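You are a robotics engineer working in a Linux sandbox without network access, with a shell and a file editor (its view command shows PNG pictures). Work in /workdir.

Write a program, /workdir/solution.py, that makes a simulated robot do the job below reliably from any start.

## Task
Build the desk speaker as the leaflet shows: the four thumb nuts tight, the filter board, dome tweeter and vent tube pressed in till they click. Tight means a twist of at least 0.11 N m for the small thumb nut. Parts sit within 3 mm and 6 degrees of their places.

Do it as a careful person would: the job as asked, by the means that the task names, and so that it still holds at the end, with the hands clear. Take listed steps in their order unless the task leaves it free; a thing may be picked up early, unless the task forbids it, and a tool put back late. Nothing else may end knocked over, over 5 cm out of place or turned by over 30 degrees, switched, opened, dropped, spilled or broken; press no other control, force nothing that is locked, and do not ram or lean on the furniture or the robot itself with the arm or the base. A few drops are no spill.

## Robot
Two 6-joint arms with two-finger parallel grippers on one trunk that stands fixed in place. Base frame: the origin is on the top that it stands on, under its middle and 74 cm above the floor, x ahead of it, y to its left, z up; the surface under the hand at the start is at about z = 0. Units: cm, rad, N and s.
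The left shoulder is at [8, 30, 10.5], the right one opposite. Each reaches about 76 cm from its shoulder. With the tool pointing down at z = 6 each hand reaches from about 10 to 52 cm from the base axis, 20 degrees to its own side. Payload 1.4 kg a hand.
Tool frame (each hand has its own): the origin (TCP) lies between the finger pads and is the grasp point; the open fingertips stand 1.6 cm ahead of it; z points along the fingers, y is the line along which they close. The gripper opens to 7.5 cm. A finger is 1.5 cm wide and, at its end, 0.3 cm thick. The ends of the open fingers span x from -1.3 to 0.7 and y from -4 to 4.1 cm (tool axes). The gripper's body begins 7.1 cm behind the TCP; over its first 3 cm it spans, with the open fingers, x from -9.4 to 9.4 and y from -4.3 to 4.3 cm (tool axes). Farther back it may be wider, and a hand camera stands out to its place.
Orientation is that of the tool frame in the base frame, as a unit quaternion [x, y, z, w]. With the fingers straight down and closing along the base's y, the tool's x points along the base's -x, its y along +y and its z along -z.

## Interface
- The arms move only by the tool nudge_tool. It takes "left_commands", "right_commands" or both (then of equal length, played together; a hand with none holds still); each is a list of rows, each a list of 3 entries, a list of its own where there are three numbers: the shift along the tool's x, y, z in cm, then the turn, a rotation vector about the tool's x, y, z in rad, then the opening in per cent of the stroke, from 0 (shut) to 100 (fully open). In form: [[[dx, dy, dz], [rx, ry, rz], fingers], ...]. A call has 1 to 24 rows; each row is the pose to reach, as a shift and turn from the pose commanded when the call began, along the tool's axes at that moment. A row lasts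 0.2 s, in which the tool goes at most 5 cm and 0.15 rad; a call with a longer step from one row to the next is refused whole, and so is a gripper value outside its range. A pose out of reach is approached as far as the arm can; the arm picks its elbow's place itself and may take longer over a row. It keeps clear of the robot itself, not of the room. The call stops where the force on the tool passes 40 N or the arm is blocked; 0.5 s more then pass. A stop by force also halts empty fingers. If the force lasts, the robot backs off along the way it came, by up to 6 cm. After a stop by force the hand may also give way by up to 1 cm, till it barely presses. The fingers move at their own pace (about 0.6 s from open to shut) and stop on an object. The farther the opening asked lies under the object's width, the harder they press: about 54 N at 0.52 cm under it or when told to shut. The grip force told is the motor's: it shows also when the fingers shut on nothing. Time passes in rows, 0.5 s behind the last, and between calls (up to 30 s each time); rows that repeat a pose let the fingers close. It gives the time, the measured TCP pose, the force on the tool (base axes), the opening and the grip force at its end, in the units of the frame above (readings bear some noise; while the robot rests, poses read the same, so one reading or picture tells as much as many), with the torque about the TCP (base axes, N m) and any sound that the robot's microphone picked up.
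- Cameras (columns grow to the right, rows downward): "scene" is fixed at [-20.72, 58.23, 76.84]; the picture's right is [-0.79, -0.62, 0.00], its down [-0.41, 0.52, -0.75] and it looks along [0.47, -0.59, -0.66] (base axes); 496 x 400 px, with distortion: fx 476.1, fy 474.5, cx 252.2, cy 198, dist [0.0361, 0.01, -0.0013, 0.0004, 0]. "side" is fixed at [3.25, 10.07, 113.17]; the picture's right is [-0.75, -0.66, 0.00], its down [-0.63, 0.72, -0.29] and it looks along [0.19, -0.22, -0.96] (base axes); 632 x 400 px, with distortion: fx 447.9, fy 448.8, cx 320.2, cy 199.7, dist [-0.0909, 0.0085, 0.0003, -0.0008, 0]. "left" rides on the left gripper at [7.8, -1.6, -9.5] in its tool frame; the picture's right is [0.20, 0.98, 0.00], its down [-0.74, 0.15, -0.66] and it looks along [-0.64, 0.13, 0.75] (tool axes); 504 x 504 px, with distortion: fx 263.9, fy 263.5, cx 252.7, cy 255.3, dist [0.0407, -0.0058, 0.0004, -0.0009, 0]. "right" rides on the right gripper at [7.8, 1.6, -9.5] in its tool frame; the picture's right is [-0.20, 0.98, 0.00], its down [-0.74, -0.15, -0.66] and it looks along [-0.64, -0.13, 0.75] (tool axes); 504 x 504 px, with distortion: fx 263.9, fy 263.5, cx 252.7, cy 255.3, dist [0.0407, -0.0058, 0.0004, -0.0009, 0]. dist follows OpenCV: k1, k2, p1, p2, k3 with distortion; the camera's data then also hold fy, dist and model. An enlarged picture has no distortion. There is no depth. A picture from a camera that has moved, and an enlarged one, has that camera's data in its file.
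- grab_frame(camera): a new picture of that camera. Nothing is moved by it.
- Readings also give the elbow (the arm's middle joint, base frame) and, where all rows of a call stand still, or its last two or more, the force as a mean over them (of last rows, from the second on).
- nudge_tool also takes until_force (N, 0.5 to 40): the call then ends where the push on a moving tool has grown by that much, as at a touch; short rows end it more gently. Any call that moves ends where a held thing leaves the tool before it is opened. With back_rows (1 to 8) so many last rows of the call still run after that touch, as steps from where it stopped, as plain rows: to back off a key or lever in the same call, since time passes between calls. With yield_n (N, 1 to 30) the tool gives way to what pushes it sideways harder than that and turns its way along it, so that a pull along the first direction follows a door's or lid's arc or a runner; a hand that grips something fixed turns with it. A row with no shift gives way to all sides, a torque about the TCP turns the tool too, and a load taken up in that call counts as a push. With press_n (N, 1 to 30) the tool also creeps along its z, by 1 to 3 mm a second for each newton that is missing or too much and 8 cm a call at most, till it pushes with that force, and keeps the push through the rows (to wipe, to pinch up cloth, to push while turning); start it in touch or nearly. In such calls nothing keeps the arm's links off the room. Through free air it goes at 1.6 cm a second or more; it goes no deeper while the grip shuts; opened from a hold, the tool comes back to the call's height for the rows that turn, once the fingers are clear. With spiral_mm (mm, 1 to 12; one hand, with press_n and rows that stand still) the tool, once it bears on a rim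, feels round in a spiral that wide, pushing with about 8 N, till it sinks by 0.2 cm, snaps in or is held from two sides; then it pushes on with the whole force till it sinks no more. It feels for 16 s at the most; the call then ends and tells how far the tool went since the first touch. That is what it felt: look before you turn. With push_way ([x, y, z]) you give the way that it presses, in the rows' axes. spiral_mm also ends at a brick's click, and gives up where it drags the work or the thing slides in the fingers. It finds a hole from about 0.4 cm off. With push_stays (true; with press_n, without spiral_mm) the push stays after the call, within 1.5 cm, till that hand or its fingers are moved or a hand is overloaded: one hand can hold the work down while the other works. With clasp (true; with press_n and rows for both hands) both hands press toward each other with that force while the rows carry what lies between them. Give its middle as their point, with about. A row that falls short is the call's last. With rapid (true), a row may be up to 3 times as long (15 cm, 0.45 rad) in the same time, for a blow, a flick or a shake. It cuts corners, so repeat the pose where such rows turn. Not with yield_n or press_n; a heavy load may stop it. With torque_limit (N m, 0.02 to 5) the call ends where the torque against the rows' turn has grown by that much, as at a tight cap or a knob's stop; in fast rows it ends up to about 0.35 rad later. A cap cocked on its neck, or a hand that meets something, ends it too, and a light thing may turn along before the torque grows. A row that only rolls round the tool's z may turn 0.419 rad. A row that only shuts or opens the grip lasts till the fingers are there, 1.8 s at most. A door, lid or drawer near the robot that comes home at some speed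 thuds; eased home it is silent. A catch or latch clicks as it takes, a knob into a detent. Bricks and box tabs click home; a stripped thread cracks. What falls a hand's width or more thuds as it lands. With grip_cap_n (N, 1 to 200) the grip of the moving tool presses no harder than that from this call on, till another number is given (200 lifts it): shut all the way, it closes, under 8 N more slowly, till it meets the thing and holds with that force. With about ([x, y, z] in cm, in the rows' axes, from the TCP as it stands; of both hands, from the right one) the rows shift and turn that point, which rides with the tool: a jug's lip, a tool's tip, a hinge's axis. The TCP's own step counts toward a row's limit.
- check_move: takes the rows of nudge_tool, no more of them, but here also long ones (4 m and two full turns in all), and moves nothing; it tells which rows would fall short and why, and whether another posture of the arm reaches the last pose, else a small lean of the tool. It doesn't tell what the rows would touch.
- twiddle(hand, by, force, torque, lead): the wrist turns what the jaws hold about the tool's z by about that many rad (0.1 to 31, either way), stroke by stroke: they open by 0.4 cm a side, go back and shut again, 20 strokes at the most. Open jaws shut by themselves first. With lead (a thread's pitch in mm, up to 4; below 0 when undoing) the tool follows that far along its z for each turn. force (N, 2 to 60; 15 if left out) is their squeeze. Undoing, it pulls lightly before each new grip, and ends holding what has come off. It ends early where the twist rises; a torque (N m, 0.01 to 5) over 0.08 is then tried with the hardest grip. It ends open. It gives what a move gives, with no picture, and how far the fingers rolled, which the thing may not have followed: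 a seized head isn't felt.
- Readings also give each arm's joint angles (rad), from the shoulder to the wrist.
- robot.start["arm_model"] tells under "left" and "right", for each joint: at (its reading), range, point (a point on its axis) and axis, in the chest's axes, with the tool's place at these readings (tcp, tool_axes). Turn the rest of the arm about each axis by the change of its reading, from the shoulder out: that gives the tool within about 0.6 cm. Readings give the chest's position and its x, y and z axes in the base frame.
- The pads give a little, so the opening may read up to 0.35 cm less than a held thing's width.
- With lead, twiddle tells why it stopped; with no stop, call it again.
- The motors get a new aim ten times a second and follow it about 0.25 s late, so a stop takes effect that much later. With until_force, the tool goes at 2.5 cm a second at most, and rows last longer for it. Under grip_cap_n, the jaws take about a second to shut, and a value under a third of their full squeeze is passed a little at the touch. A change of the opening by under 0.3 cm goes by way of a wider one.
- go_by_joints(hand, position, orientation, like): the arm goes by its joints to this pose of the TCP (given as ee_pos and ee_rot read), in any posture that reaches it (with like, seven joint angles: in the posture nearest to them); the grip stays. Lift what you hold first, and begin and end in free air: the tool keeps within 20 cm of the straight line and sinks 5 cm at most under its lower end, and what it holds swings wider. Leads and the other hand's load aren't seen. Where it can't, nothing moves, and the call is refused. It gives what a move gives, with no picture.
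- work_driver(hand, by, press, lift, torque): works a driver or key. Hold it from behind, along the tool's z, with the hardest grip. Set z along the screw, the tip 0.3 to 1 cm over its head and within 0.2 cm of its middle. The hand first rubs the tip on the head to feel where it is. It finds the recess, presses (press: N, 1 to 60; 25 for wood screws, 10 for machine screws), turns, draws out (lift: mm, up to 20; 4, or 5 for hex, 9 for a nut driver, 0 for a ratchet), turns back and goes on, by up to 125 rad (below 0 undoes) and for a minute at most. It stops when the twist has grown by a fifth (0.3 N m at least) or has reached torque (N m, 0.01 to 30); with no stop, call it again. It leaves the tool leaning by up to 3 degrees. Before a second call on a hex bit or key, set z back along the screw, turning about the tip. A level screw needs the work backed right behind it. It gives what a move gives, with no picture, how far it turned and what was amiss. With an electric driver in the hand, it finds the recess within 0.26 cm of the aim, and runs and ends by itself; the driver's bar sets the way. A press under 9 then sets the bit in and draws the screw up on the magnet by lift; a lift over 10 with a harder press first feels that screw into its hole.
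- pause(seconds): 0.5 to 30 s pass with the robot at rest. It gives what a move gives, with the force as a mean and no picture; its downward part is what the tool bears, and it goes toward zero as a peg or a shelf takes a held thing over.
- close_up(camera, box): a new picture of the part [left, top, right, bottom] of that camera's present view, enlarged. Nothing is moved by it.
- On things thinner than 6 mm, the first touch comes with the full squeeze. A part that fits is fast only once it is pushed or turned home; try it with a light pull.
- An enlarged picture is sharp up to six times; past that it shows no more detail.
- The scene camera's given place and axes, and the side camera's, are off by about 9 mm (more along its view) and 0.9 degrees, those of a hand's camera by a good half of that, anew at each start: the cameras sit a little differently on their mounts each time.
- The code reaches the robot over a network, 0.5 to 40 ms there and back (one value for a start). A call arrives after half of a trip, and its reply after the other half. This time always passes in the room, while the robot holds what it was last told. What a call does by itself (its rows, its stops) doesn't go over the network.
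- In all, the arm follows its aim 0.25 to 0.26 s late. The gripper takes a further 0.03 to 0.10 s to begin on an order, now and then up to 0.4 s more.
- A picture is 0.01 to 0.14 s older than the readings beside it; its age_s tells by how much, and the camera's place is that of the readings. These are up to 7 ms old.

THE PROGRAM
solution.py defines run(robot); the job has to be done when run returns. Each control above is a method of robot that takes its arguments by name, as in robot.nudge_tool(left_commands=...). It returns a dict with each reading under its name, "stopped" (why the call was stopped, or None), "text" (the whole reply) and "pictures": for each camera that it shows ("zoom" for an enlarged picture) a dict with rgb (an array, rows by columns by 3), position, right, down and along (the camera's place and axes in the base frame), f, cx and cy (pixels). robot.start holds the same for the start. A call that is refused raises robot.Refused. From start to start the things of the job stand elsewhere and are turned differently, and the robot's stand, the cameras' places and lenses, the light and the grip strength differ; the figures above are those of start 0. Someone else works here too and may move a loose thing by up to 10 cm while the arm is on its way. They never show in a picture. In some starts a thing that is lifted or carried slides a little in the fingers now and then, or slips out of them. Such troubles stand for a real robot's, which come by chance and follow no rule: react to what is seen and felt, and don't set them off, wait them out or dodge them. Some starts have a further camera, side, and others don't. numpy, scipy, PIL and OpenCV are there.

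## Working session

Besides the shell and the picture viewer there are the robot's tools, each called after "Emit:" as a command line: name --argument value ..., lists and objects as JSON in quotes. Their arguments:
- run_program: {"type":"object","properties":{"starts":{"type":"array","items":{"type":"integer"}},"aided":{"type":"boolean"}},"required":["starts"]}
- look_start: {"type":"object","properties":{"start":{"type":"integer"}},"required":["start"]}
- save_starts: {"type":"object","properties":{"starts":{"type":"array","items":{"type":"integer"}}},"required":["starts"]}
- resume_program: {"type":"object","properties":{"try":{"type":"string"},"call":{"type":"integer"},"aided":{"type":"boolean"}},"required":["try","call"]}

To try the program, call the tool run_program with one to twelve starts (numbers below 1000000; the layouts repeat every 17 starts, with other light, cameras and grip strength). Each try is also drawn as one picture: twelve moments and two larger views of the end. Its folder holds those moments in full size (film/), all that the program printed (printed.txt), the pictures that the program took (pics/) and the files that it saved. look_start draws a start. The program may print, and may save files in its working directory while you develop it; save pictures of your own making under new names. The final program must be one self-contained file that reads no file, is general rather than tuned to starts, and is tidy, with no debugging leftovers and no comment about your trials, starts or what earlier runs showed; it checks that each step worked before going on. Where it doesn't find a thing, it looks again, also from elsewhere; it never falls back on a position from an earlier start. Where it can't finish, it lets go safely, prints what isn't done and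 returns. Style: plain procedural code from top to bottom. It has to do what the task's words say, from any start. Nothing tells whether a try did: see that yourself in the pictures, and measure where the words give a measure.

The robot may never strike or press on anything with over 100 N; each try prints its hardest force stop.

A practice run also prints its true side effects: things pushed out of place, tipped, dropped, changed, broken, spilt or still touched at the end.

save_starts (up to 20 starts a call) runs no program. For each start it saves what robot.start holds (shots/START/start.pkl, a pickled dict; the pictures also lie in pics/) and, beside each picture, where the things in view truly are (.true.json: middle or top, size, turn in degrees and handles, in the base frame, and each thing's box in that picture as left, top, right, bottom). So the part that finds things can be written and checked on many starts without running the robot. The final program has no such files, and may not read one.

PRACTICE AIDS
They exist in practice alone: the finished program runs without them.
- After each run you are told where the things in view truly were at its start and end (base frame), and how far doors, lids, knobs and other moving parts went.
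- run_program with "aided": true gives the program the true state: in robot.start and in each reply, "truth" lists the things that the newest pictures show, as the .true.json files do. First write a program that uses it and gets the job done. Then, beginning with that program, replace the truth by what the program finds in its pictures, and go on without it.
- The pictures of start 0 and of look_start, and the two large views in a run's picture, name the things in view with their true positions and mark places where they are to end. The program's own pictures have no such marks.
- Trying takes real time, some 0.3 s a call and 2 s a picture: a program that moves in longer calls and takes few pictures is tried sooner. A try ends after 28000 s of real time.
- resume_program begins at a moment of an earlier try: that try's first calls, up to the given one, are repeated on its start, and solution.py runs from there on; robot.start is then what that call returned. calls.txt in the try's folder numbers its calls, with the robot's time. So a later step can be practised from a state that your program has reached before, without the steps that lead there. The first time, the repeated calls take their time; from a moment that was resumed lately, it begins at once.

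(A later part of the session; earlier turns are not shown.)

```bash
cd /workdir/src; cat 8plan.py 9hold.py
```

```text
# ---------------------------------------------------------------- choosing a hand and a grip

# Grips on an upright part: x, y and height of the fingertips, turn of the closing line from the part's y, width, opening.
GRIPS = {
    "cabinet": [(-1.5, 6.4 * k, 4.6, 0, 1.2, 3.0) for k in SIDES],
    "board": [(0, 0.105, 1.2, 0, 4.79, 6.0), (0, 1.1, 1.2, np.pi / 2, 2.8, 3.9), (0, -1.6, 1.2, np.pi / 2, 2.78, 3.9)],
    "ring": [(0, 0, 0.7, 0, 5.4, 6.6)],
    "brace": [(0, 0, 4.0, np.pi / 2, 0.9, 2.4)],
    "dowel": [(0, 0, 2.0, 0, 0.78, 2.4)],
    "baffle": [(1.93, 1.63, 0.1, 1.816, 5.75, 6.9), (2.0, -2.08, 0.1, 1.266, 6.15, 7.3), (6.2, -0.45, 0.1, 0, 3.3, 4.4),
               (-4.6, 5.52, 0.1, 0, 3.06, 4.4), (-4.6, -5.52, 0.1, 0, 3.06, 4.4)],
    "driver": [(0, 0, 3.9, 0, 2.24, 3.4)],
    "nut": [(0, 0, 0.45, 0, 1.77, 3.0)],
    "tube": [(0, 0, 3.85, 0, 4.0, 5.2)],
    "tweeter": [(0, 0, 2.05, 0, 5.2, 6.4)],
}
# Parts with a rim that can be pinched from farther off than any grip reaches: radius and height of the fingertips, opening.
RIMS = {"tweeter": (1.86, 2.25, 2.6), "driver": (4.5, 3.82, 2.4)}
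TILTS = np.radians([0, 8, 16, 24, 32, 36, 40, 44, 48, 56, 64, 90, -8, -16, -24, -32, -39])
TURNS = 24


def grip_pose(grip, tilt, turn):
    """The tool's pose in the part's frame; it is tilted about its closing line, the camera's side down."""
    x, y, z, yaw = grip[:4]
    edge = np.clip(0.75 * tilt, -0.3, 0.55)
    z += max((0.68 - edge) * np.sin(tilt), (-0.4 - edge) * np.sin(tilt))
    ahead = min(0.5, grip[4] / 2 - 0.12) - 0.95 * np.cos(tilt) if tilt > 0.9 else 0
    return at(x, y, z, yaw + turn * 2 * np.pi / TURNS) @ pose(ry(-tilt) @ DOWN, (ahead, 0, 0)) @ at(-edge, 0, -1.6)


def grips_of(kind):
    """All ways to hold a part, as (grip, tilt, turn)."""
    turns = range(TURNS) if kind == "driver" or not SYMMETRY[kind] else (0, TURNS // 2)
    return [(grip, tilt, turn) for grip in GRIPS[kind] for tilt in TILTS for turn in turns]


def rough_readings(hand, T):
    return joint_angles(hand, T) - W["x"][W[hand]["states"][OFFSET]]


def strain(hand, tools):
    """How awkward it is for an arm to take these poses; None where it can't."""
    total = 0
    for T in tools:
        q = rough_readings(hand, T)
        if joint_room(q) < 0.035:
            return None
        rooms = np.minimum(q - LOW, HIGH - q)
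        total += np.sum(0.03 / rooms) + 0.15 * abs(q[5]) + 0.3 * abs(q[4] - np.pi / 2)
    return total / len(tools)


def backed(thing, T):
    """The tool drawn back from a grip until the fingertips are well above the thing."""
    rise = apply(where(thing), thing["shape"]["points"])[:, 2].max() + 1.5 - apply(T, (0, 0, 1.6))[2]
    return at(0, 0, 0.5 * rise) @ T @ at(0, 0, 0.5 * rise / T[2, 2])


def is_allowed(hand, T):
    """Whether the robot's own guard against meeting itself lets the tool get to a pose."""
    arm = np.linspace(BASE[hand][:2], T[:2, 3], 20)
    if np.linalg.norm(arm[-1] - arm[0]) > 16 and np.linalg.norm(arm, axis=1).min() > 11:
        return True
    row = untwist(inv(W[hand]["aimed"]) @ as_read(hand, T)).tolist()
    text = call("check_move", **{hand + "_commands": [[row[:3], row[3:], 40]]})["text"]
    note("guard", hand, T[:3, 3], T[:3, 2], text[-150:])  #DEV
    return not ("robot's body" in text and "no clear posture" in text)


def is_clear(hand, tools, opening, bodies):
    """Whether an arm can take these poses with room to spare; the first is the tightest."""
    qs = [rough_readings(hand, T) for T in tools]
    return (clearance(hand, qs, hand_points(hand, opening), bodies, tools).min() > 0
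            and all(joint_room(q) > 0.2 or joint_room(readings_for(hand, T)) > 0.02 for q, T in zip(qs, tools)) and is_allowed(hand, tools[0]))


def hidden(hand, tool, body, T, bodies):
    """The share of a body that a hand's camera can't see from a pose of the tool."""
    back = inv(tool @ camera_mount(hand))
    points = apply(back, edge_points(body, T, 0)[:, :3])
    return np.mean(cast([(other, back @ B) for other, B in bodies], points / points[:, 2:])[0] < points[:, 2] - 0.5)


def distaste(thing, hand, grip, turn):
    """What speaks against a grip from the ones that have failed on this thing."""
    return sum(0.4 + (way[0] == grip) * max(0, np.cos((way[2] - turn) * 2 * np.pi / TURNS)) ** 4 for who, way in thing["failed"] if who == hand)


def choose(thing, start, goal, height):
    """The easiest way for one hand to take a thing from a pose and lower it from a height to a goal, or None."""
    kind, offers, checked, best = thing["kind"], [], {}, None
    there = dict(thing, on=None, T=start @ inv(twist(W["x"][thing["slot"]])))
    step = TURNS // SYMMETRY[kind] if SYMMETRY[kind] else 1
    for hand in HANDS:
        ends = {}
        for way in grips_of(kind):
            G = grip_pose(*way)
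            if (start @ G)[2, 2] < -0.3:
                ends[way, 0] = [start @ G, backed(there, start @ G)]
            if (goal @ G)[2, 2] < -0.3:
                ends[way, 1] = [goal @ G, at(0, 0, height) @ goal @ G]
        costs = {key: strain(hand, tools) for key, tools in ends.items()}
        for ((grip, tilt, turn), end), cost in costs.items():
            for other in range(turn % step, TURNS, step) if end == 0 and cost is not None else ():
                keys = ((grip, tilt, turn), 0), ((grip, tilt, other), 1)
                if costs.get(keys[1]) is not None:
                    total = cost + costs[keys[1]] + 1.5 * abs(tilt) + 0.4 * GRIPS[kind].index(grip) + 0.2 * (hand != W["working"])
                    offers.append((total + distaste(thing, hand, grip, turn), hand, [(key, ends[key]) for key in keys]))
    around_it = {hand: obstacles(hand, thing, arms=False) for hand in HANDS}
    for total, hand, legs in sorted(offers, key=lambda offer: offer[0]):
        if best and total >= best["cost"]:
            break
        for key, (low, high) in legs:
            (grip, _, _), end = key
            if (hand, key) not in checked:
                tools = [low @ twist(untwist(inv(low) @ high) * share) for share in (0, 0.25, 0.6, 1)]
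                clear = is_clear(hand, tools, grip[5] - 0.4 * end, around_it[hand] + [(thing["shape"], start)] * (1 - end))
                checked[hand, key] = np.inf if not clear else 0 if end else 3 * hidden(hand, high, thing["shape"], start, around_it[hand])
            total += checked[hand, key]
            if total == np.inf:
                break
        if total < (best["cost"] if best else np.inf):
            G = grip_pose(*legs[0][0][0])
            best = dict(hand=hand, grip=G, width=grip[4], opening=grip[5], goal=legs[1][1][0] @ inv(G), cost=total, way=legs[0][0][0])
    return best


def free_spots(thing):
    """Bare places on the mat with room for a thing, the handiest first."""
    radius = min(7.5, np.linalg.norm(thing["shape"]["points"][:, :2], axis=1).max())
    cells = CELLS[(W["space"] > radius + 1) & np.all(CELLS[:, :2] % 3 == 0, 1)]
    room = distances(cells + (0, 0, 0.5), obstacles("left", thing, arms=False), radius + 5) - radius
    reach = np.array([np.linalg.norm(cells[:, :2] - BASE[hand][:2], axis=1) for hand in HANDS])
    own, far = (np.argmin([np.linalg.norm(where(t)[:3, 3] - BASE[hand]) for hand in HANDS]) for t in (thing, one("cabinet")))
    stretch = 3 * np.abs(reach.min(0) - 28) if thing["kind"] == "cabinet" else np.maximum(np.abs(reach[[own, far]] - 32), 6).sum(0)
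    cost = stretch - 2 * room + 2 * np.maximum(18 - cells[:, 0], 0) + 2 * np.maximum(24 - reach.min(0), 0)
    return cells[room > 2][np.argsort(cost[room > 2])]


def has_room(thing, T, bodies, room=1.2):
    points = edge_points(thing["shape"], T, 0)
    return distances(points, bodies).min() > room and on_grid(W["space"], points).min() > 0


def is_lying(thing):
    return where(thing)[2, 2] < 0.5


def stops_for(thing, room):
    """Poses in which a thing can rest on the mat for a while, the handiest first."""
    yaws = np.arange(0, 2 * np.pi, np.pi / 6) if SYMMETRY[thing["kind"]] in (1, 2) or is_lying(thing) else [0]
    bodies, rest = obstacles("left", thing, arms=False), LYING[thing["kind"]] if is_lying(thing) else np.eye(4)
    return (T for T in (at(x, y, 0, yaw) @ rest for x, y, _ in free_spots(thing)[:60] for yaw in yaws) if has_room(thing, T, bodies, room))


def plan(thing, goal, height):
    """The next move toward a goal: straight there, or to a free spot from which the goal can be reached."""
    start = where(thing)
    way = choose(thing, start, goal, height)
    if way:
        return dict(way, final=True)
    for stop in islice(stops_for(thing, 1.2), 60) if choose(thing, start, start, 3) else ():
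        way = choose(thing, start, stop, 3)
        if way and choose(thing, stop, goal, height):
            return dict(way, final=False)
    return None


def rim_pinches(thing, hand, bodies):
    """Poses of the tool, nearly level and closing up and down, in which the fingertips reach round a part's rim."""
    start, (radius, z, opening) = where(thing), RIMS[thing["kind"]]
    bearing = np.arctan2(*(start[:2, 3] - BASE[hand][:2])[::-1])
    for pitch, skew, side in product(np.radians([19, 22, 25, 28]), (0, -0.12, 0.12), SIDES):
        T = at(*start[:2, 3], 0, bearing + skew) @ pose(ry(pitch - np.pi / 2) @ rz(side * np.pi / 2) @ DOWN, (-radius, 0, z)) @ at(0, 0, -1.6)
        tools = [T, T @ at(0, 0, -4)]
        if strain(hand, tools) and is_clear(hand, tools, opening, bodies + [(thing["shape"], start)]):
            yield T


def plan_drag(thing):
    """Hand, pinch and shift with which a part that no grip reaches can be drawn to where one does, or None."""
    start, opening = where(thing), RIMS[thing["kind"]][2]
    for hand in sorted(HANDS, key=lambda hand: np.linalg.norm(start[:3, 3] - BASE[hand])):
        bodies = obstacles(hand, thing, arms=False)
        for T, length, heading in product(islice(rim_pinches(thing, hand, bodies), 4), (16, 12, 8), (0, 0.3, -0.3, 0.6, -0.6)):
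            pull = -length * rz(np.arctan2(T[1, 2], T[0, 2]) + heading)[:, 0]
            moves = [at(*pull * share) for share in (1, 0.8, 0.55, 0.3)]
            tools = [moves[0] @ T @ at(0, 0, -4)] + [move @ T for move in moves]
            if (all(distances(edge_points(thing["shape"], move @ start, 0), bodies).min() > 1 for move in moves)
                    and on_grid(W["space"], np.array([(move @ start)[:3, 3] for move in moves[:2]])).min() > 1.5
                    and strain(hand, tools) and is_clear(hand, tools, opening, bodies) and choose(thing, moves[0] @ start, moves[0] @ start, 3)):
                return hand, inv(start) @ T, moves[0]
    return None
# ---------------------------------------------------------------- taking, carrying and putting down

def look(hand, thing, margin=1.0, shifts=(0,)):
    return sight(snap(hand, around(thing, margin)), thing, 0.4, shifts)


def find_again(hand, thing):
    """Looks round for a thing that isn't where it was: first from here, then from elsewhere."""
    if thing["state"] != "missing":
        lose(thing)
    observe(snap(hand))
    return survey(lambda: thing["state"] != "missing")


def settle(hand, T, point, near, tries=3):
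    """Lands the tool at a pose, and again while a point that rides with it is farther off than that. Returns how far off it is."""
    for _ in range(tries):
        free = land(hand, T)
        error = apply(T, point) - apply(where(W[hand]), point)
        note("settle", error, np.degrees(untwist(inv(where(W[hand])) @ T)[3:]))  #DEV
        if not free or np.linalg.norm(error * (1, 1, 0.7)) < near:
            break
    return np.linalg.norm(error)


def take(thing, way):
    """Picks a thing up in the planned way. False if it has moved or the grip failed."""
    hand, arm = way["hand"], W[way["hand"]]
    use(hand)
    arm["opening"], expected = way["opening"], where(thing)
    if not travel(hand, readings_for(hand, backed(thing, where(thing) @ way["grip"]))):
        thing["failed"].append((hand, way["way"]))
        return False
    seen = look(hand, thing, 2.0, (0.15, 0.8))
    if seen is None:
        observe(snap(hand), LANDMARKS)
    if seen is False or thing["state"] == "missing" or seen is None and (thing["kind"] in LANDMARKS or doubt(arm, thing) > 0.4):
        thing["failed"].append((hand, way["way"]))
        find_again(hand, thing)
        return False
    change = untwist(inv(expected) @ where(thing))
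    if np.linalg.norm(change[:3]) > 2 or np.linalg.norm(change[3:]) > 0.15:
        return False
    if np.linalg.norm(change[:3]) > 0.5:
        shift(hand, backed(thing, where(thing) @ way["grip"]))
    there = land(hand, at(0, 0, 0.4) @ where(thing) @ way["grip"])
    if way["width"] < 2 or thing["kind"] == "baffle":
        look(hand, thing, margin=0.5)
    there = there and settle(hand, where(thing) @ way["grip"], (0, 0, 1.2), 0.1) < 0.6
    if not there or not -0.45 < set_fingers(hand, 0)[hand + "_finger_gap"] - way["width"] < (0.5 if thing["kind"] == "baffle" else 0.2):
        set_fingers(hand, way["opening"])
        shift(hand, backed(thing, where(thing) @ way["grip"]))
        loosen(thing, resting(where(thing), 0.5, 0.1, 0.1, 0.01))
        thing["failed"].append((hand, way["way"]))
        if not seen:
            find_again(hand, thing)
        return False
    thing["origin"] = where(thing)
    hold(hand, thing, way)
    rise(hand, 4, 1.0)
    sag = (arm["aimed"] - chain(hand, arm["q"])[-1])[2, 3]
    if sag > 0.9 and not has_slipped(hand):
        take_up_sag(hand)
        rise(hand, sag, 1.0)
    return check_load(hand)


def hold(hand, thing, way):
    """Notes that the fingers have closed on a thing, which centres it between them and squares it to them."""
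    arm = W[hand]
    off = untwist(relative(arm, thing)[0] @ way["grip"]) * (1, 0, 1, 0, 1, 0)
    A = adjoint(way["grip"])
    put(thing, arm, twist(off) @ inv(way["grip"]), A @ np.diag(np.square([0.08, 0.03, 0.08, 0.015, 0.03, 0.02])) @ A.T + 1e-6 * np.eye(6))
    thing.update(state="held", way=way, slid=False)
    thing.pop("share", None)
    arm["load"] = thing


def scattered_fit(view, body, others, T, cov, best):
    """Betters a fit by beginning it anew from many poses, at first all round the expected one and then ever nearer the best."""
    for spread, count in ((1.0, 12), (0.5, 7), (0.25, 4)):
        middle = T if spread == 1 else best[1]
        for x in spread * W["rng"].standard_normal((count, 6)) @ np.linalg.cholesky(cov).T:
            fitted, information, share = refine(view, body, middle @ twist(x), T, cov, others)
            change = untwist(inv(T) @ fitted)
            if share > best[0] + 0.02 and change @ np.linalg.solve(cov, change) < 16 and agreement(view, body, fitted, others)[2] > 0.5:
                best = share, fitted, information, 1
    return best


def check_load(hand, view=None):
    """Sees how the load sits in the fingers, where it may have slid. False if it is gone."""
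    arm, thing = W[hand], W[hand]["load"]
    if has_slipped(hand):
        note("dropped", thing["kind"])  #DEV
        arm["load"] = None
        put(thing, None, where(thing), [1] * 6)
        lose(thing)
        return False
    view, A = view or snap(hand, around(thing, 0.8)), adjoint(inv(relative(arm, thing)[0]) @ at(0, 0, 1.2))
    creep, slide = (A @ np.diag(np.square([x, 0.01, x, 0.004, turn, 0.004])) @ A.T for x, turn in ((0.025, 0.008), (0.35, 0.12)))
    loosen(thing, creep)
    others, (T, _, cov) = scene_of(view, thing), relative(view["camera"], thing)
    fit = best_fit(view, thing, others, T, cov, 0.4, 30)
    if fit[0] < 0.85 * thing.get("share", 1):
        other = best_fit(view, thing, others, T, cov + slide, 0.5, 16)
        if other[0] < 0.78 and (thing["slid"] or other[0] > fit[0] + 0.12 or fit[0] < 0.7 * min(0.7, thing.get("share", 1))):
            other = scattered_fit(view, thing["shape"], others, T, cov + slide, other)
        if other[0] > max(0.38, fit[0] + (0.06 if thing["slid"] else 0.12)):
            note("SLID", thing["kind"], untwist(inv(T) @ other[1]), f"share {other[0]:.2f}")  #DEV
            loosen(thing, slide)
            fit, thing["slid"] = other, True
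    if fit[0] > 0.27:
        accept(view, thing, fit, others)
    if not thing["slid"]:
        thing.setdefault("share", max(0.5, fit[0]))
    return True


def tool_for(hand, T):
    """The tool's pose that brings its load to a pose."""
    return T @ inv(relative(W[hand], W[hand]["load"])[0])


def let_go(hand, height):
    """Opens the fingers and lifts the hand off its load."""
    thing = W[hand]["load"]
    set_fingers(hand, thing["way"]["opening"] - 0.4)
    put(thing, None, where(thing), [0.1] * 3 + [0.01] * 3)
    thing["state"], W[hand]["load"] = "loose", None
    rise(hand, height)
    take_up_sag(hand)


def set_down(hand, goal):
    """Stands the load on the bench."""
    thing = W[hand]["load"]
    if not travel(hand, readings_for(hand, tool_for(hand, at(0, 0, 3) @ goal))) or not check_load(hand):
        return False
    land(hand, tool_for(hand, at(0, 0, 0.6) @ goal))
    shift(hand, tool_for(hand, at(0, 0, -0.4) @ goal), 0.25)
    shift(hand, where(W[hand]))
    let_go(hand, 4)
    T = upright(where(thing) @ inv(goal), 0) @ goal
    put(thing, None, T, resting(T, 0.25, 0.05, *((0.3, 0.03) if goal[2, 3] > 0.3 else ())))
    return True


def put_away(hand):
    """Stands a load that couldn't be fitted on a free spot, or else where it came from, so that it can be taken another way."""
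    thing, bodies = W[hand]["load"], obstacles(hand, arms=False)
    if not check_load(hand):
        return True
    thing["failed"].append((hand, thing["way"]["way"]))
    stops = (at(x, y, 0, yaw) for x, y, _ in free_spots(thing)[:150] for yaw in np.arange(0, 2 * np.pi, np.pi / 4))
    for stop in stops:
        tools = [tool_for(hand, at(0, 0, z) @ stop) for z in (0, 3)]
        if strain(hand, tools) and is_clear(hand, tools, thing["way"]["opening"], bodies) and has_room(thing, stop, bodies):
            if set_down(hand, stop) or not W[hand]["load"] or not check_load(hand):
                return True
            break
    return set_down(hand, thing["origin"]) or not W[hand]["load"] or not check_load(hand)


def drag(thing):
    """Draws a part that is too far off nearer by its rim. False if there is no way to."""
    way = thing["kind"] in RIMS and plan_drag(thing)
    note("DRAG", thing["kind"], way and (way[0], way[2][:3, 3]))  #DEV
    if not way:
        return False
    (hand, pinch, move), opening = way, RIMS[thing["kind"]][2]
    use(hand)
    W[hand]["opening"], expected = opening, where(thing)
    if not travel(hand, readings_for(hand, expected @ pinch @ at(0, 0, -4))):
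        return False
    for back in (4, 1.6):
        land(hand, where(thing) @ pinch @ at(0, 0, -back))
        if look(hand, thing, 2.0, (0.15, 0.8)) is False or np.linalg.norm(where(thing)[:3, 3] - expected[:3, 3]) > 2.5:
            return find_again(hand, thing)
    settle(hand, where(thing) @ pinch @ at(0, 0, -1.2), (0, 0, 1.6), 0.1)
    shift(hand, where(thing) @ pinch, 0.25)
    if set_fingers(hand, 0, grip_cap_n=15)[hand + "_finger_gap"] > 0.15:
        start = where(W[hand])
        shift(hand, move @ start, 0.7)
        T = at(*(where(W[hand]) - start)[:2, 3], 0) @ where(thing)
        put(thing, None, T, resting(T, 0.8, 0.2))
    set_fingers(hand, opening, grip_cap_n=200)
    shift(hand, where(W[hand]) @ at(0, 0, -4), 0.6)
    return look(hand, thing, 3.0, (0.15, 2)) or find_again(hand, thing)


def bring_near(cabinet):
    """Carries the cabinet to where a hand can work in it from above, if it stands too far off for that."""
    for _ in range(4):
        if not survey(lambda: cabinet["state"] != "missing") or min(np.linalg.norm((where(cabinet)[:3, 3] - BASE[hand])[:2]) for hand in HANDS) < 39:
            return
        way = next((way for way in (choose(cabinet, where(cabinet), stop, 4) for stop in islice(stops_for(cabinet, 2.5), 40)) if way), None)
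        note("BRING", way and (way["hand"], round(np.degrees(way["way"][1])), way["goal"][:3, 3]))  #DEV
        if way is None:
            return
        if take(cabinet, way) and set_down(way["hand"], way["goal"]):
            find_work(way["hand"])
        elif W[way["hand"]]["load"]:
            put_away(way["hand"])
```

```bash
cd /workdir/src; cat 9job.py
```

```text
# ---------------------------------------------------------------- the job

# The leaflet's steps: the part, what it goes on, its place there, the heights above that place from which it is
# lowered and at which the fit begins, and the force that seats it.
STEPS = [("board", "cabinet", (6.2, 0, 1.2), 7.0, 0.38, 14), ("ring", "cabinet", (-4.6, 0, 1.2), 7.0, 2.0, 8),
         ("brace", "cabinet", (1.8, 0, 1.2), 7.0, 6.0, 8),
         *[("dowel", "cabinet", (10.3 * a, 5.8 * b, 5.4), 3.0, 1.8, 6) for a, b in CORNERS],
         ("baffle", "cabinet", (0, 0, 7.2), 2.5, 1.2, 10), ("driver", "baffle", (-4.6, 0, -2.42), 5.5, 1.4, 8),
         *[("nut", "baffle", (-4.6 + 3.32 * a, 3.32 * b, 2.1), 1.9, 0.5, 3) for a, b in CORNERS],
         ("tube", "baffle", (6.2, -3.4, -2.4), 4.6, 3.6, 14), ("tweeter", "baffle", (6.2, 2.7, -0.6), 2.8, 1.8, 14)]
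CLICKING = ("board", "tube", "tweeter")
# Where the fingertips can press a part home: the height of its top, and by how much they open less than for its grip.
TOPS = {"board": (2.6, 0.9), "ring": (2.2, 1.5), "brace": (5.9, 0.9), "dowel": (3.0, 0.9), "baffle": (1.2, 1.4), "tube": (4.5, 0.85), "tweeter": (2.7, 1.0)}
# For the nuts: the fingers' opening between strokes, the turn in rad down to the seat, and the twist in N m that has to be felt.
NUT_OPENING, THREAD, TIGHT = 3.8, 38.5, 0.2
# Parts without a chamfer can be tipped in, a corner first: that corner, the lean toward it and how far it starts inside.
TIPPING = {"board": ((2, 2.8), (0.07, 0.05), 0.3), "brace": ((0.45, 5.75), (0.17, 0.035), 0.3),
           "tube": ((1.06, 1.06), (0.1, 0.1), 0.22), "tweeter": ((1.2, 1.2), (0.1, 0.1), 0.22)}


def look_at_work(view, shifts=(0,)):
    """Fits the speaker in a picture, if need be where it has been moved to. Tells whether it was seen."""
    seen = sight(view, work(), 0.4, shifts)
    for thing in known("fitted") + [one("cabinet")]:
        if thing is not work() and thing["kind"] in LANDMARKS:
            sight(view, thing)
    return seen


def other_views(hand, margin):
    """Enlarged pictures of the speaker from the other cameras that have it in view."""
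    for name, camera in W["cameras"].items():
        middle = apply(inv(where(camera)) @ where(work()), work()["shape"]["middle"])
        if name != hand and middle[2] > 10 and in_view(camera, project(camera, middle), 20):
            yield snap(name, around(work(), margin))


def find_work(hand):
    """Makes sure of where the speaker stands, with the other cameras if the hand's own can't tell."""
    return look_at_work(snap(hand), (0.1, 1, 5)) or any(look_at_work(view, (0.1, 1, 5)) for view in other_views(hand, 9))


def misfit(job):
    """Shift and turn of the part from its place."""
    return untwist(inv(job["place"]) @ relative(job["host"], job["thing"])[0])


def aim(job, height, sideways=(0, 0), turn=(0, 0, 0), pivot=(0, 0)):
    """The tool's pose with the part turned about a point of its foot, and that point so high over its place."""
    mouth = where(job["host"]) @ job["place"] @ at(*np.add(pivot, sideways), height)
    return tool_for(job["hand"], mouth @ twist((0, 0, 0, *turn)) @ inv(at(*pivot, 0)))


def inspect(job, thorough):
    """Looks at the part in the fingers and at where it is to go. False if the part is gone."""
    view = snap(job["hand"], around(job["thing"], 1.5))
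    seen = look_at_work(view)
    if not check_load(job["hand"], view):
        return False
    for view in other_views(job["hand"], 2.5) if thorough and not seen else ():
        if look_at_work(view, (0.1, 1)):
            loosen(dict(slot=W[job["hand"]]["states"][SLACK]), 3 * SLACK_SPREAD)
            sight(view, job["thing"])
    return True


def drop_in(job, off):
    """Lowers the part straight onto its hole."""
    hand, entry = job["hand"], job["entry"]
    settle(hand, aim(job, entry + 0.3, off), relative(W[hand], job["thing"])[0][:3, 3], 0.07)
    shift(hand, aim(job, entry - 0.8, off), 0.25)


def tip_in(job):
    """Dips a corner of the part into its hole, slides it against the far side and rights the part there."""
    hand, entry, (corner, lean, inset) = job["hand"], job["entry"], TIPPING[job["thing"]["kind"]]
    points, bodies, ways = hand_points(hand, W[hand]["gap"]), obstacles(hand), []
    for side in np.array(CORNERS):
        turn, pivot = np.array([-side[1] * lean[1], side[0] * lean[0], 0]), side * corner
        script = [(0.4, -inset, 1), (-0.8, -inset, 1), (-0.8, 0.7, 1), (-0.95, 0.5, -0.1), (-1.1, 0, 0)]
        tools = [aim(job, entry + height, side * push, turn * share, pivot) for height, push, share in script]
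        qs = [readings_for(hand, T) for T in tools]
        room = min(10 * min(joint_room(q) for q in qs), clearance(hand, qs[:1], points, bodies, tools[:1])[0], 0.5)
        ways.append((room + W["rng"].uniform(0, 0.15), tools))
    tools = max(ways, key=lambda way: way[0])[1]
    land(hand, tools[0])
    poses = [as_read(hand, T) for T in tools]
    nudge(hand, [T for a, b, count in zip(poses, poses[1:], (5, 7, 9, 3)) for T in between(a, b, count)])


def enter(job, attempt):
    """Starts the part in its hole. False if it stays on the rim or is gone."""
    hand, entry = job["hand"], job["entry"]
    land(hand, aim(job, entry + 0.6))
    if attempt in (2, 5):
        find_work(hand)
    if not inspect(job, attempt > 0):
        return False
    if job["thing"]["kind"] in TIPPING and attempt % 3:
        tip_in(job)
    else:
        drop_in(job, W["rng"].normal(0, 0.035 * max(0, min(attempt - 1, 4)), 2))
    off = misfit(job)
    note("ENTER", job["thing"]["kind"], attempt, off[:3] - (0, 0, entry), np.degrees(off[3:]))  #DEV
    depth = 0.5 if job["thing"]["kind"] == "brace" else min(0.3, 0.55 * entry)
    return off[2] < entry - depth and np.linalg.norm(off[:2]) < 0.3


def bear_down(hand, T, force):
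    """Pushes down past a pose until the tool bears with that force, and eases off short of pulling."""
    left = shift(hand, at(0, 0, -0.3 - force / 7) @ T, 0.5, until_force=force)[hand + "_ft_force"][2]
    if left > 7:
        nudge(hand, between(W[hand]["aimed"], at(0, 0, (left - 4) / 9) @ W[hand]["aimed"], 3))


def press_on(job, force):
    """Presses on the part's top with the fingertips. Returns how high over its place they stopped."""
    hand, thing, way = job["hand"], job["thing"], job["thing"]["way"]
    top, inset = TOPS[thing["kind"]]
    T = where(job["host"]) @ job["place"] @ at(0, 0, top - way["way"][0][2]) @ way["grip"]
    set_fingers(hand, max(0.1, way["width"] - inset))
    settle(hand, at(0, 0, max(0, misfit(job)[2]) + 0.6) @ T, (0, 0, 1.6), 0.12, 2)
    bear_down(hand, T, force)
    *aside, height = apply(where(W[hand]), (0, 0, 1.6)) - apply(T, (0, 0, 1.6))
    note("PRESS", thing["kind"], force, height, W["clicked"])  #DEV
    shift(hand, at(0, 0, 1.2) @ T, 0.6)
    set_fingers(hand, way["opening"] - 0.4)
    rise(hand, max(0, job["high"] - top + way["way"][0][2] - 1.2))
    return height if np.linalg.norm(aside) < 0.6 else -1.0


def find_placed(job, height, dropped):
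    """Looks for the part about so high over its place, and round about if it isn't there or has fallen."""
    thing, host = job["thing"], job["host"]
    put(thing, host, job["place"] @ at(0, 0, height), [0.03, 0.03, 0.3, 0.01, 0.01, 0.01])
    view = snap(job["hand"], around(thing, 2.5))
    look_at_work(view)
    seen = sight(view, thing)
    if seen is False or dropped and not seen:
        put(thing, host, job["place"] @ at(0, 0, job["entry"] / 2), [0.7, 0.7, 0.2 + job["entry"] / 2, 0.1, 0.1, 0.15])
        seen = sight(view, thing, 0.5) or seen
        if not seen:
            put(thing, host, job["place"], [0.03, 0.03, 0.3, 0.01, 0.01, 0.01])
    if seen is None and (dropped or thing["kind"] in LANDMARKS):
        seen = any(sight(view, thing) for view in other_views(job["hand"], 2.5)) or None
    return seen


def seat(job, height, dropped):
    """Checks a part that is over its place and out of the fingers, and presses it home if need be. Tells whether it is home."""
    thing, kind = job["thing"], job["thing"]["kind"]
    thing["state"] = "loose"
    for presses in range(4):
        seen, off = find_placed(job, max(height, 0), dropped and not presses), misfit(job)
        note("PLACED", kind, seen, off[:3], np.degrees(off[3:]), W["clicked"], truth_place(thing))  #DEV
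        clicked = W["clicked"] and kind in CLICKING
        if not clicked and (seen is False or not seen and (height < -0.8 or dropped and kind not in ("dowel", "ring", *CLICKING))):
            lose(thing)
            break
        if not clicked and (np.linalg.norm(off[:2]) > 0.3 or off[2] > job["entry"] + 0.3):
            break
        if kind in CLICKING:
            home = (presses or off[2] < 0.07) if clicked else presses > 1 and seen and off[2] < 0.05
        else:
            home = off[2] < 0.5 if presses or kind not in TOPS else seen and off[2] < 0.15
        if home:
            put(thing, job["host"], job["place"], [0.03, 0.03, 0.05, 0.003, 0.003, 0.01])
            thing["state"] = "fitted"
        if home or presses == 3 or kind not in TOPS:
            break
        height = press_on(job, job["force"] + 4 + 7 * presses)
    return thing["state"] == "fitted"


def insert(hand, step, place):
    """Brings the load over its place and seats it. False if it isn't there in the end."""
    kind, host, _, high, entry, force = step
    job = dict(hand=hand, thing=W[hand]["load"], host=one(host), place=place, high=high, entry=entry, force=force)
    W["clicked"] = False
    for _ in range(3):
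        above = aim(job, high)
        if not travel(hand, readings_for(hand, above)):
            if has_slipped(hand) and np.linalg.norm((where(job["thing"]) - where(job["host"]) @ place)[:2, 3]) < 2:
                break
            return False
        find_work(hand)
        if not check_load(hand) or np.linalg.norm(aim(job, high)[:3, 3] - above[:3, 3]) < 1:
            break
    if high - entry > 2 and W[hand]["load"] and not has_slipped(hand):
        land(hand, aim(job, high))
    for attempt in range(8):
        if W[hand]["load"] and not has_slipped(hand) and enter(job, attempt):
            bear_down(hand, aim(job, 0), force)
            if misfit(job)[2] > 0.9 and inspect(job, False):
                bear_down(hand, aim(job, 0), 1.5 * force)
            if W[hand]["load"] and not has_slipped(hand):
                height = misfit(job)[2]
                note("PUSH", kind, misfit(job)[:3], np.degrees(misfit(job)[3:]))  #DEV
                if height < max(1.0, 0.4 * entry) or W["clicked"] or attempt > 5:
                    let_go(hand, high)
                    return seat(job, height / 2, False)
                note("JAM", kind)  #DEV
                job["thing"].update(slid=True, share=1)
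        if has_slipped(hand):
            check_load(hand)
        if not W[hand]["load"]:
            rise(hand, max(0, high - entry))
            take_up_sag(hand)
            set_fingers(hand, job["thing"]["way"]["opening"])
            return seat(job, 0, True)
        shift(hand, aim(job, entry + 0.6, misfit(job)[:2]), 0.6)
    shift(hand, aim(job, high))
    return False


def nut_tool(turning, angle, height=0.0):
    """The tool's pose with its fingertips round a nut, just over the driver's rim, turned clockwise by an angle."""
    return where(one("baffle")) @ turning["seat"] @ at(0, 0, height, -angle) @ grip_pose((0, 0, 0.6, 0), turning["tilt"], 0)


def widest_swing(nut, seat):
    """The hand and tilt that can turn a nut farthest in one stroke, with the angles at which that begins and ends."""
    angles, offers = np.arange(96) * np.pi / 24, []
    for hand in HANDS:
        points, bodies = hand_points(hand, NUT_OPENING), obstacles(hand, nut, arms=False)
        for tilt in TILTS[np.abs(TILTS) < 0.6]:
            turning = dict(hand=hand, tilt=tilt, seat=seat, nut=nut)
            tools = np.array([nut_tool(turning, angle) for angle in angles[:48]])
            qs = np.array([rough_readings(hand, T) for T in tools])
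            good = np.array([joint_room(q) > 0.06 for q in qs])
            if good.any():
                good[good] = clearance(hand, qs[good], points, bodies, tools[good]) > 0
            for arc in np.split(angles, np.nonzero(~np.tile(good, 2))[0]):
                arc = arc[1:]
                entries = [a for a in arc if joint_room(rough_readings(hand, nut_tool(turning, a, 2.4))) > 0.04]
                if len(arc) > 4 and entries:
                    merit = len(arc) - 12 * abs(tilt) + (hand == W["working"]) - 8 * nut["failed"].count((hand, (None, tilt, 0)))
                    offers.append((merit, dict(turning, first=arc[0], last=arc[-1], angle=entries[len(entries) // 2])))
    return max(offers, key=lambda offer: offer[0])[1] if offers else None


def stroke(turning, first, last, grip):
    """Goes back with open fingers, grips the nut and turns it, pressing lightly. Returns the twist then felt, or None."""
    hand = turning["hand"]
    back, forth = (np.linspace(a, b, 2 + int(abs(b - a) / 0.42)) for a, b in ((turning["angle"], first), (first, last)))
    poses = [as_read(hand, nut_tool(turning, a)) for a in [*back, first]] + [as_read(hand, nut_tool(turning, a, -0.15)) for a in forth[1:]]
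    reply = nudge(hand, [W[hand]["aimed"]] + poses[1:], [NUT_OPENING] * len(back) + [0] * len(forth), rapid=True, grip_cap_n=grip)
    turning["angle"] = last
    note("STROKE", f"{last - first:.2f}", grip, reply[hand + "_moment"], apply(inv(nut_tool(turning, last)) @ where(W[hand]), (0, 0, 1.6)))  #DEV
    return reply[hand + "_moment"][2] if reply["whole"] and W[hand]["gap"] > 1.4 else None


def run_down(turning):
    """Spins a nut down with a light grip, then tightens it with a firm one; the fingers slip before the thread is harmed."""
    nut, first, last, firm = turning["nut"], turning["first"], turning["last"], 0
    for _ in range(90):
        if nut["to go"] > 0:
            felt = stroke(turning, first, min(last, first + nut["to go"] + 0.5), 22)
            nut["to go"] -= last - first
        else:
            felt = stroke(turning, (first + last) / 2 - 0.3, (first + last) / 2 + 0.3, min(54, 42 + 4 * firm))
            firm += 1
            nut["tight"] = nut["tight"] + 1 if felt and felt > TIGHT else nut["tight"]
            nut["to go"] = 4 if firm % 3 == 0 and not nut["tight"] else 0
        if felt is None or nut["tight"] >= 2 or firm > 13:
            break


def tighten(nut, seat):
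    """Screws down a nut that rests on its stud. True when it lies on the driver's rim and has been felt to be tight."""
    nut.update({"to go": THREAD, "tight": 0, "failed": []})
    for _ in range(4):
        turning = widest_swing(nut, seat)
        if turning is None:
            return False
        hand = turning["hand"]
        note("SWING", hand, turning["tilt"], turning["last"] - turning["first"])  #DEV
        nut["failed"].append((hand, (None, turning["tilt"], 0)))
        use(hand)
        W[hand]["opening"] = NUT_OPENING
        if not travel(hand, readings_for(hand, nut_tool(turning, turning["angle"], 2.4))):
            continue
        find_work(hand)
        if look(hand, nut, 1.5) is False:
            lose(nut)
            return False
        for height in (1.6, 0.1):
            land(hand, nut_tool(turning, turning["angle"], height))
            view = snap(hand, around(nut, 1.5))
            look_at_work(view)
            sight(view, nut)
        run_down(turning)
        set_fingers(hand, NUT_OPENING, grip_cap_n=200)
        rise(hand, 2.4)
        put(nut, one("baffle"), seat, [0.03, 0.03, 0.3, 0.005, 0.005, 0.01])
        view = snap(hand, around(nut, 2.0))
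        look_at_work(view)
        sight(view, nut)
        raised = (inv(seat) @ relative(one("baffle"), nut)[0])[2, 3]
        note("TIGHTENED", nut["tight"], raised, truth_place(nut))  #DEV
        if nut["tight"] >= 2 and raised < 0.3:
            return True
        nut.update({"to go": max(nut["to go"], THREAD * raised / 0.5), "tight": 0})
    return False


def find_another(kind):
    """Looks for one more part of a kind, since what was taken for one may be something else."""
    if kind in LANDMARKS or kind == "brace":
        return False
    if not any(thing["kind"] == kind for thing in known("missing")):
        W["things"].append(unfound(kind))
    spare = next(thing for thing in known("missing") if thing["kind"] == kind)
    spare["astray"], W["unseen"] = True, np.maximum(W["unseen"], 0.5)
    return survey(lambda: spare["state"] != "missing", 16)


def next_move(step):
    """The handiest part for a step that can be moved toward its place and the way to do it, or None twice."""
    goal = where(one(step[1])) @ at(*step[2])
    for thing in sorted(loose(step[0]), key=lambda thing: np.linalg.norm(where(thing)[:3, 3] - goal[:3, 3]) + 15 * len(thing["failed"])):
        way = plan(thing, goal, step[3])
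        if step[0] == "dowel" and is_lying(thing) and not (way and way["final"]):
            T = where(thing) @ pose(ry(np.pi) @ rz(np.pi), (0, 0, 3))
            put(thing, None, T, resting(T, 0.3, 0.1))
            way = plan(thing, goal, step[3])
        note("PLAN", step[0], way and (way["hand"], GRIPS[step[0]].index(way["way"][0]), round(np.degrees(way["way"][1])), way["way"][2], way["final"], round(float(way["cost"]), 2)))  #DEV
        if way:
            return thing, way
    return None, None


def do_step(step):
    """Fetches a part and fits it, beginning anew where that fails."""
    kind, host = step[0], one(step[1])
    overlook()
    if not known("fitted"):
        bring_near(host)
    for attempt in range(14):
        if attempt in (6, 10):
            find_another(kind)
        if not survey(lambda: host["state"] != "missing" and loose(kind)):
            return False
        thing, way = next_move(step)
        if way is None:
            if any(drag(thing) for thing in loose(kind)) or find_another(kind):
                continue
            return False
        hand, place = way["hand"], inv(where(host)) @ way["goal"]
        if take(thing, way) and (insert(hand, step, place) if way["final"] else set_down(hand, way["goal"])):
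            if way["final"] and (kind != "nut" or tighten(thing, at(*step[2]) @ at(0, 0, -0.5))):
                return True
            if thing["state"] == "fitted":
                return False
        elif W[hand]["load"] and not put_away(hand):
            return False
    return False


def get_ready(robot):
    """Calibrates and finds the parts. A thing moved meanwhile would pass for a fault of the arms, so then it starts over."""
    for _ in range(3):
        begin(robot)
        calibrate()
        if not W["disturbed"]:
            break
    survey(lambda: not known("missing"), 14)
    W["begun"] = True


def clear_hands():
    """Puts down whatever is still held and lifts the hands away."""
    for hand in HANDS:
        if W[hand]["load"] and not put_away(hand):
            print("The", W[hand]["load"]["kind"], "is still in the", hand, "hand: there is no safe place for it within reach.")
    use(None)


def run(robot):
    done = 0
    try:
        if resumed(robot): done = W["step"]  #DEV
        if not DEV["resume"]: get_ready(robot)  #DEV
        get_ready(robot)  #FINAL
        while done < len(STEPS) and do_step(STEPS[done]):  #FINAL
        while done < min(len(STEPS), DEV["stop"]) and (done in DEV["skip"].get(START, ()) or checkpoint(done) or do_step(STEPS[done]) or go_on(done)):  #DEV
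            done += 1
        clear_hands()
    except (robot.Refused, np.linalg.LinAlgError) as error:
        print("Stopped:", error)
        note("FAILED", "exception", __import__("traceback").format_exc())  #DEV
        clear_hands()
    finally:  #DEV
        note_end()  #DEV
    print("The speaker is built." if done == len(STEPS) else "Not done: " + ", ".join(step[0] for step in STEPS[done:]) + ".")
```

```bash
cd /workdir; cat /tmp/hf.py; cat dev/devlib.py; ls runs | tail -30; ls runs/017_start104; df -h /workdir | tail -1
```

```text
import sys,pickle,time,glob,json; sys.path.insert(0,'/workdir/dev')
import lib; from lib import *
lib.note=lambda *a:None
W['rng']=np.random.default_rng(0)
def fits_of(run):
    r='/workdir/runs/'+run; fs=sorted(f for f in glob.glob(r+'/pics/*.png') if not f.split('/')[-1].startswith('000_'))
    for f in pickle.load(open(r+'/fits.pkl','rb')):
        f['fn']=fs[f['pic']-1] if f['pic']<=len(fs) else None; yield f
def view_of(f):
    j=json.load(open(f['fn'][:-4]+'.json')); rgb=cv2.imread(f['fn'])[:,:,::-1]
    focal,centre=np.array([j['f'],j.get('fy',j['f'])]),np.array([j['cx'],j['cy']])
    if j.get('dist') is not None:
        K = np.array([[focal[0], 0, centre[0]], [0, focal[1], centre[1]], [0, 0, 1]])
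        rgb = cv2.remap(rgb, *cv2.initUndistortRectifyMap(K, np.array(j["dist"], float), None, K, rgb.shape[1::-1], cv2.CV_32FC1), cv2.INTER_LINEAR, borderMode=cv2.BORDER_REPLICATE)
    smooth=cv2.GaussianBlur(rgb.astype(np.float32),(0,0),0.7)
    return dict(smooth=smooth,image=(tones(smooth)-f['balance']).astype(np.float32),balance=f['balance'],focal=focal,centre=centre,size=np.array(rgb.shape[1::-1]),maps={})
def parts(f): return body_of(f['body']),[(body_of(k),T) for k,T in f['others'] if k is not None]
def draw(v,body,Ts,others):
    img=np.clip(v['smooth'][:,:,::-1],0,255).astype(np.uint8).copy()
    for T,c in zip(Ts,((255,0,255),(0,255,255))):
        for u in outline(v,body,T,others,500)[1]: cv2.circle(img,tuple(np.round(u*16).astype(int).tolist()),12,c,-1,cv2.LINE_AA,4)
    return img
if __name__=='__main__':
  ims=[]
  for f in fits_of('017_start87'):
    if f['kind']=='brace' and f['state']=='held' and f['pic']>=52 and len(ims)<4:
        v=view_of(f); body,others=parts(f); G=next(T for k,T in f['others'] if isinstance(k,tuple) and k[0]==f['camera'])
        A=adjoint(inv(inv(G)@f['T'])@at(0,0,1.2)); slide=A@np.diag(np.square([.4,.01,.4,.004,.14,.004]))@A.T
        t=time.time(); c=f['cov']+slide; R=[]
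        for k in range(40):
            s=f['T']@twist(np.linalg.cholesky(c)@W['rng'].standard_normal(6)); R.append(refine(v,body,s,f['T'],c,others))
        R.sort(key=lambda r:-r[2]); print(f['pic'],'old',round(f['share'],2),round(time.time()-t,1))
        for r in R[:6]: d=untwist(inv(f['T'])@r[0]); print('   %.2f'%r[2],d[:3],np.degrees(d[3:]))
        ims.append(draw(v,body,[f['fitted'],R[0][0]],others))
  cv2.imwrite('/tmp/a.png',np.hstack(ims[1:]))
import builtins, time, pickle, os, gzip
np.set_printoptions(precision=2, suppress=True, linewidth=200)
DEV = dict(file=None, calls=[], n=0, pics=0, truth={}, save=True, t0=time.time(), cpu0=time.process_time(), max_calls=1400, max_pics=560, max_cpu=900, max_wall=3200)
class Budget(BaseException): pass
SHORT={'desk speaker cabinet':'cabinet','damping ring':'ring','window brace':'brace','walnut dowel':'dowel','front baffle':'baffle','bass driver':'driver','filter board':'board','small thumb nut':'nut','dome tweeter':'tweeter','bass vent tube':'tube'}
def note(*a):
    if DEV['file'] is None: DEV['file'] = open('log.txt', 'w')
    builtins.print(f"[{DEV['n']}]", *a, file=DEV['file'], flush=True)
def truth_error(thing):
    L = [t for t in DEV['truth'] or [] if SHORT.get(t['name']) == thing['kind'] and 'centre' in t]
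    if not L: return ''
    T = where(thing); c = apply(T, thing['shape']['middle'])
    t = min(L, key=lambda t: np.linalg.norm(c - t['centre']))
    return f"err {c - t['centre']} tilt {t['tilt']}"
def note_found(thing):
    T = where(thing); note('FOUND', thing['kind'], T[:3, 3], f"yaw {np.degrees(np.arctan2(T[1,0],T[0,0])):.0f}", truth_error(thing))
START = int(os.getcwd().split('start')[-1]) if 'start' in os.getcwd() else -1
DEV['skip'] = {}; DEV['fits'] = []
def note_fit(view, thing, T, best, blur, cov, others):
    keep_fit(dict(n=DEV['n'], pic=view['pic'], camera=view['camera']['name'], balance=view['balance'], kind=thing['kind'], state=thing.get('state'), body=thing['shape'], T=T, cov=cov, others=others, fitted=best[1], share=best[0]))
    d = untwist(inv(T) @ best[1])
    note('fit', view['camera']['name'], f"pic{view.get('pic')}", thing['kind'], thing.get('state', ''), f"share {best[0]:.2f} col {best[3]:.2f} blur {blur:.1f} d", d[:3], np.degrees(d[3:]).round(1))
    view.setdefault('fits', []).append((thing['shape'], best[1], scene_of(view, thing), best[0]))
    if DEV['save'] and view['focal'][0] > 280 and view['camera']['name'] in HANDS: cv2.imwrite(f"f{view['pic']:03d}.jpg", overlay(view))
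def overlay(view):
    img = np.clip(view['smooth'][:, :, ::-1], 0, 255).astype(np.uint8).copy()
    for body, T, others, s in view.get('fits', []):
        for u in outline(view, body, T, others, 900)[1]: cv2.circle(img, tuple(np.round(u * 16).astype(int).tolist()), 9, (255, 0, 255) if s > .4 else (0, 0, 255), -1, cv2.LINE_AA, 4)
    return img
def note_call(name, arguments, reply):
    DEV['n'] += 1
    if DEV['n'] > DEV['max_calls'] or DEV['pics'] > DEV['max_pics'] or time.process_time() - DEV['cpu0'] > DEV['max_cpu'] or time.time() - DEV['t0'] > DEV['max_wall']: raise Budget()
    if reply.get('truth'): DEV['truth'] = reply['truth'] if isinstance(reply['truth'], list) else reply['truth']['things']
    DEV['all'].update({t['name']: t for t in DEV['truth'] or []})
    DEV['pics'] += len(reply.get('pictures') or {})
    keep = {k: v for k, v in reply.items() if k != 'pictures'}
    keep['pictures'] = {c: {a: b for a, b in p.items() if a != 'rgb'} for c, p in (reply.get('pictures') or {}).items()}
    DEV['calls'].append((name, arguments, keep))
    if 'time' in reply:
        h = arguments.get('hand') or ('left' if 'left_commands' in arguments else 'right')
        extra = {k: v for k, v in arguments.items() if not k.endswith('commands') and k != 'hand'}
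        odd = [l for l in reply['text'].split('\n') if not l.startswith(('time', 'left', 'right', 'chest', 'stopped')) or 'reach' in l]
        note(name, h, f"t={reply['time']:.1f} rows {len(arguments.get(h + '_commands', []))}", extra or '', 'at', where(W[h])[:3, 3], 'lag', (W[h]['aimed'] @ twist(np.r_[tuple(arguments[h + '_commands'][-1][:2])]))[:3, 3] - reply[h + '_ee_pos'] if name == 'nudge_tool' else '', 'F', reply[h + '_ft_force'], 'gap', reply[h + '_finger_gap'], reply[h + '_grasp_force'], (reply['stopped'] or '')[:62], *odd)
def note_end():
    pickle.dump(DEV['calls'], open('calls.pkl', 'wb')); pickle.dump(DEV['fits'], open('fits.pkl', 'wb'))
    for t in known(): note('end', t['kind'], t['state'], where(t)[:3, 3], truth_error(t))
    note('rss', __import__('resource').getrusage(0).ru_maxrss // 1024, 'cpu', time.process_time(), 'pics', DEV['pics'], 'wall', time.time() - DEV['t0'])
DEV['stop'] = 99; DEV['resume'] = None
def checkpoint(k):
    W['step'] = k; note('CHECKPOINT step', k, 'call', DEV['n'], f"cpu {time.process_time() - DEV['cpu0']:.0f} wall {time.time() - DEV['t0']:.0f}")
    pickle.dump(({a: b for a, b in W.items() if a != 'robot'}, DEV['n'], DEV['pics'], DEV['all']), gzip.open(f'ck{k}.pkl', 'wb', 1))
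def resumed(robot):
    if not DEV['resume']: return False
    w, DEV['n'], DEV['pics'], DEV['all'] = pickle.load(gzip.open(DEV['resume'], 'rb')); W.clear(); W.update(w, robot=robot)
    W.setdefault('clicked', False)
    for t in W['things']: t.setdefault('failed', []); t.setdefault('astray', False)
    W['begun'] = True
    for t in W['things']: t['shape'] = SHAPES['empty holder' if t['kind'] == 'holder' and t['state'] != 'missing' else t['kind']]
    return True
def truth_place(thing):
    """true place of the thing in the true cabinet's frame"""
    L = [t for t in DEV['truth'] or [] if SHORT.get(t['name']) == thing['kind'] and 'centre' in t]; c = DEV['all'].get('desk speaker cabinet')
    if not L or not c: return ''
    C = at(*c['centre'][:2], 0, np.radians(c['yaw'])); m = apply(inv(where(one('cabinet'))) @ where(thing), thing['shape']['middle'])
    t = min(L, key=lambda t: np.linalg.norm(apply(inv(C), t['centre']) - m))
    return f"TRUE in cabinet {apply(inv(C), t['centre'])} foot {t['foot_top_z']} yaw {t['yaw'] - c['yaw']:.0f} tilt {t['tilt']} cabinet {c['centre']} {c['yaw']}"
DEV['all'] = {}

def keep_fit(f):
    names = {id(b): k for k, b in SHAPES.items()}; names.update({id(b): k for k, b in enumerate(LIMBS)}); names[id(MAST)] = 'MAST'
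    for h in HANDS: names[id(W[h]['shape'])] = (h, W[h]['drawn'])
    f['body'] = names.get(id(f['body']), f['kind']); f['others'] = [(names.get(id(b)), T) for b, T in f['others']]; DEV['fits'].append(f)
def body_of(k): return gripper_shape(*k) if isinstance(k, tuple) else MAST if k == 'MAST' else LIMBS[k] if isinstance(k, int) else SHAPES[k]
def go_on(k):
    note('FAILED', k, STEPS[k][0]); return STEPS[k][0] not in ('baffle', 'driver') and not W['left']['load'] and not W['right']['load']
014_start63
014_start66
014_start67
015_start19
015_start30
015_start36
015_start47
015_start54
015_start56
015_start65
015_start68
015_start72
015_start75
015_start77
015_start78
016_start3
016_start4
016_start5
017_start101
017_start104
017_start85
017_start86
017_start87
017_start88
017_start89
017_start90
017_start92
017_start94
017_start95
017_start98
calls.pkl
calls.txt
ck0.pkl
ck1.pkl
ck10.pkl
ck11.pkl
ck12.pkl
ck13.pkl
ck14.pkl
ck2.pkl
ck3.pkl
ck4.pkl
ck5.pkl
ck6.pkl
ck7.pkl
ck8.pkl
ck9.pkl
f005.jpg
f006.jpg
f007.jpg
f008.jpg
f030.jpg
f031.jpg
f032.jpg
f033.jpg
f034.jpg
f037.jpg
f040.jpg
f042.jpg
f063.jpg
f064.jpg
f066.jpg
f067.jpg
f068.jpg
f071.jpg
f072.jpg
f073.jpg
f074.jpg
f075.jpg
f077.jpg
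f078.jpg
f079.jpg
f082.jpg
f083.jpg
f084.jpg
f086.jpg
f087.jpg
f088.jpg
f089.jpg
f092.jpg
f093.jpg
f094.jpg
f096.jpg
f097.jpg
f098.jpg
f101.jpg
f102.jpg
f103.jpg
f104.jpg
f105.jpg
f107.jpg
f108.jpg
f109.jpg
f110.jpg
f113.jpg
f114.jpg
f115.jpg
f118.jpg
f119.jpg
f120.jpg
f123.jpg
f124.jpg
f125.jpg
f127.jpg
f128.jpg
f129.jpg
f130.jpg
f131.jpg
f132.jpg
f133.jpg
f135.jpg
f136.jpg
f137.jpg
f158.jpg
f159.jpg
f160.jpg
f163.jpg
f164.jpg
f171.jpg
f172.jpg
f173.jpg
f176.jpg
f177.jpg
f178.jpg
f181.jpg
f182.jpg
f183.jpg
f184.jpg
f187.jpg
f188.jpg
f189.jpg
f191.jpg
f192.jpg
f193.jpg
f196.jpg
f197.jpg
f198.jpg
f199.jpg
f202.jpg
f203.jpg
f204.jpg
f207.jpg
f208.jpg
f209.jpg
f212.jpg
f213.jpg
f214.jpg
f215.jpg
f218.jpg
f219.jpg
f220.jpg
f223.jpg
f224.jpg
f225.jpg
f228.jpg
f230.jpg
f231.jpg
f232.jpg
f233.jpg
f236.jpg
f237.jpg
f240.jpg
f241.jpg
f242.jpg
f245.jpg
f246.jpg
f247.jpg
f248.jpg
f249.jpg
f250.jpg
f251.jpg
f252.jpg
f254.jpg
f255.jpg
f256.jpg
film
film.png
fits.pkl
log.txt
pics
printed.txt
solution.py
/dev/vda        252G  5.0G   77G   7% /
```

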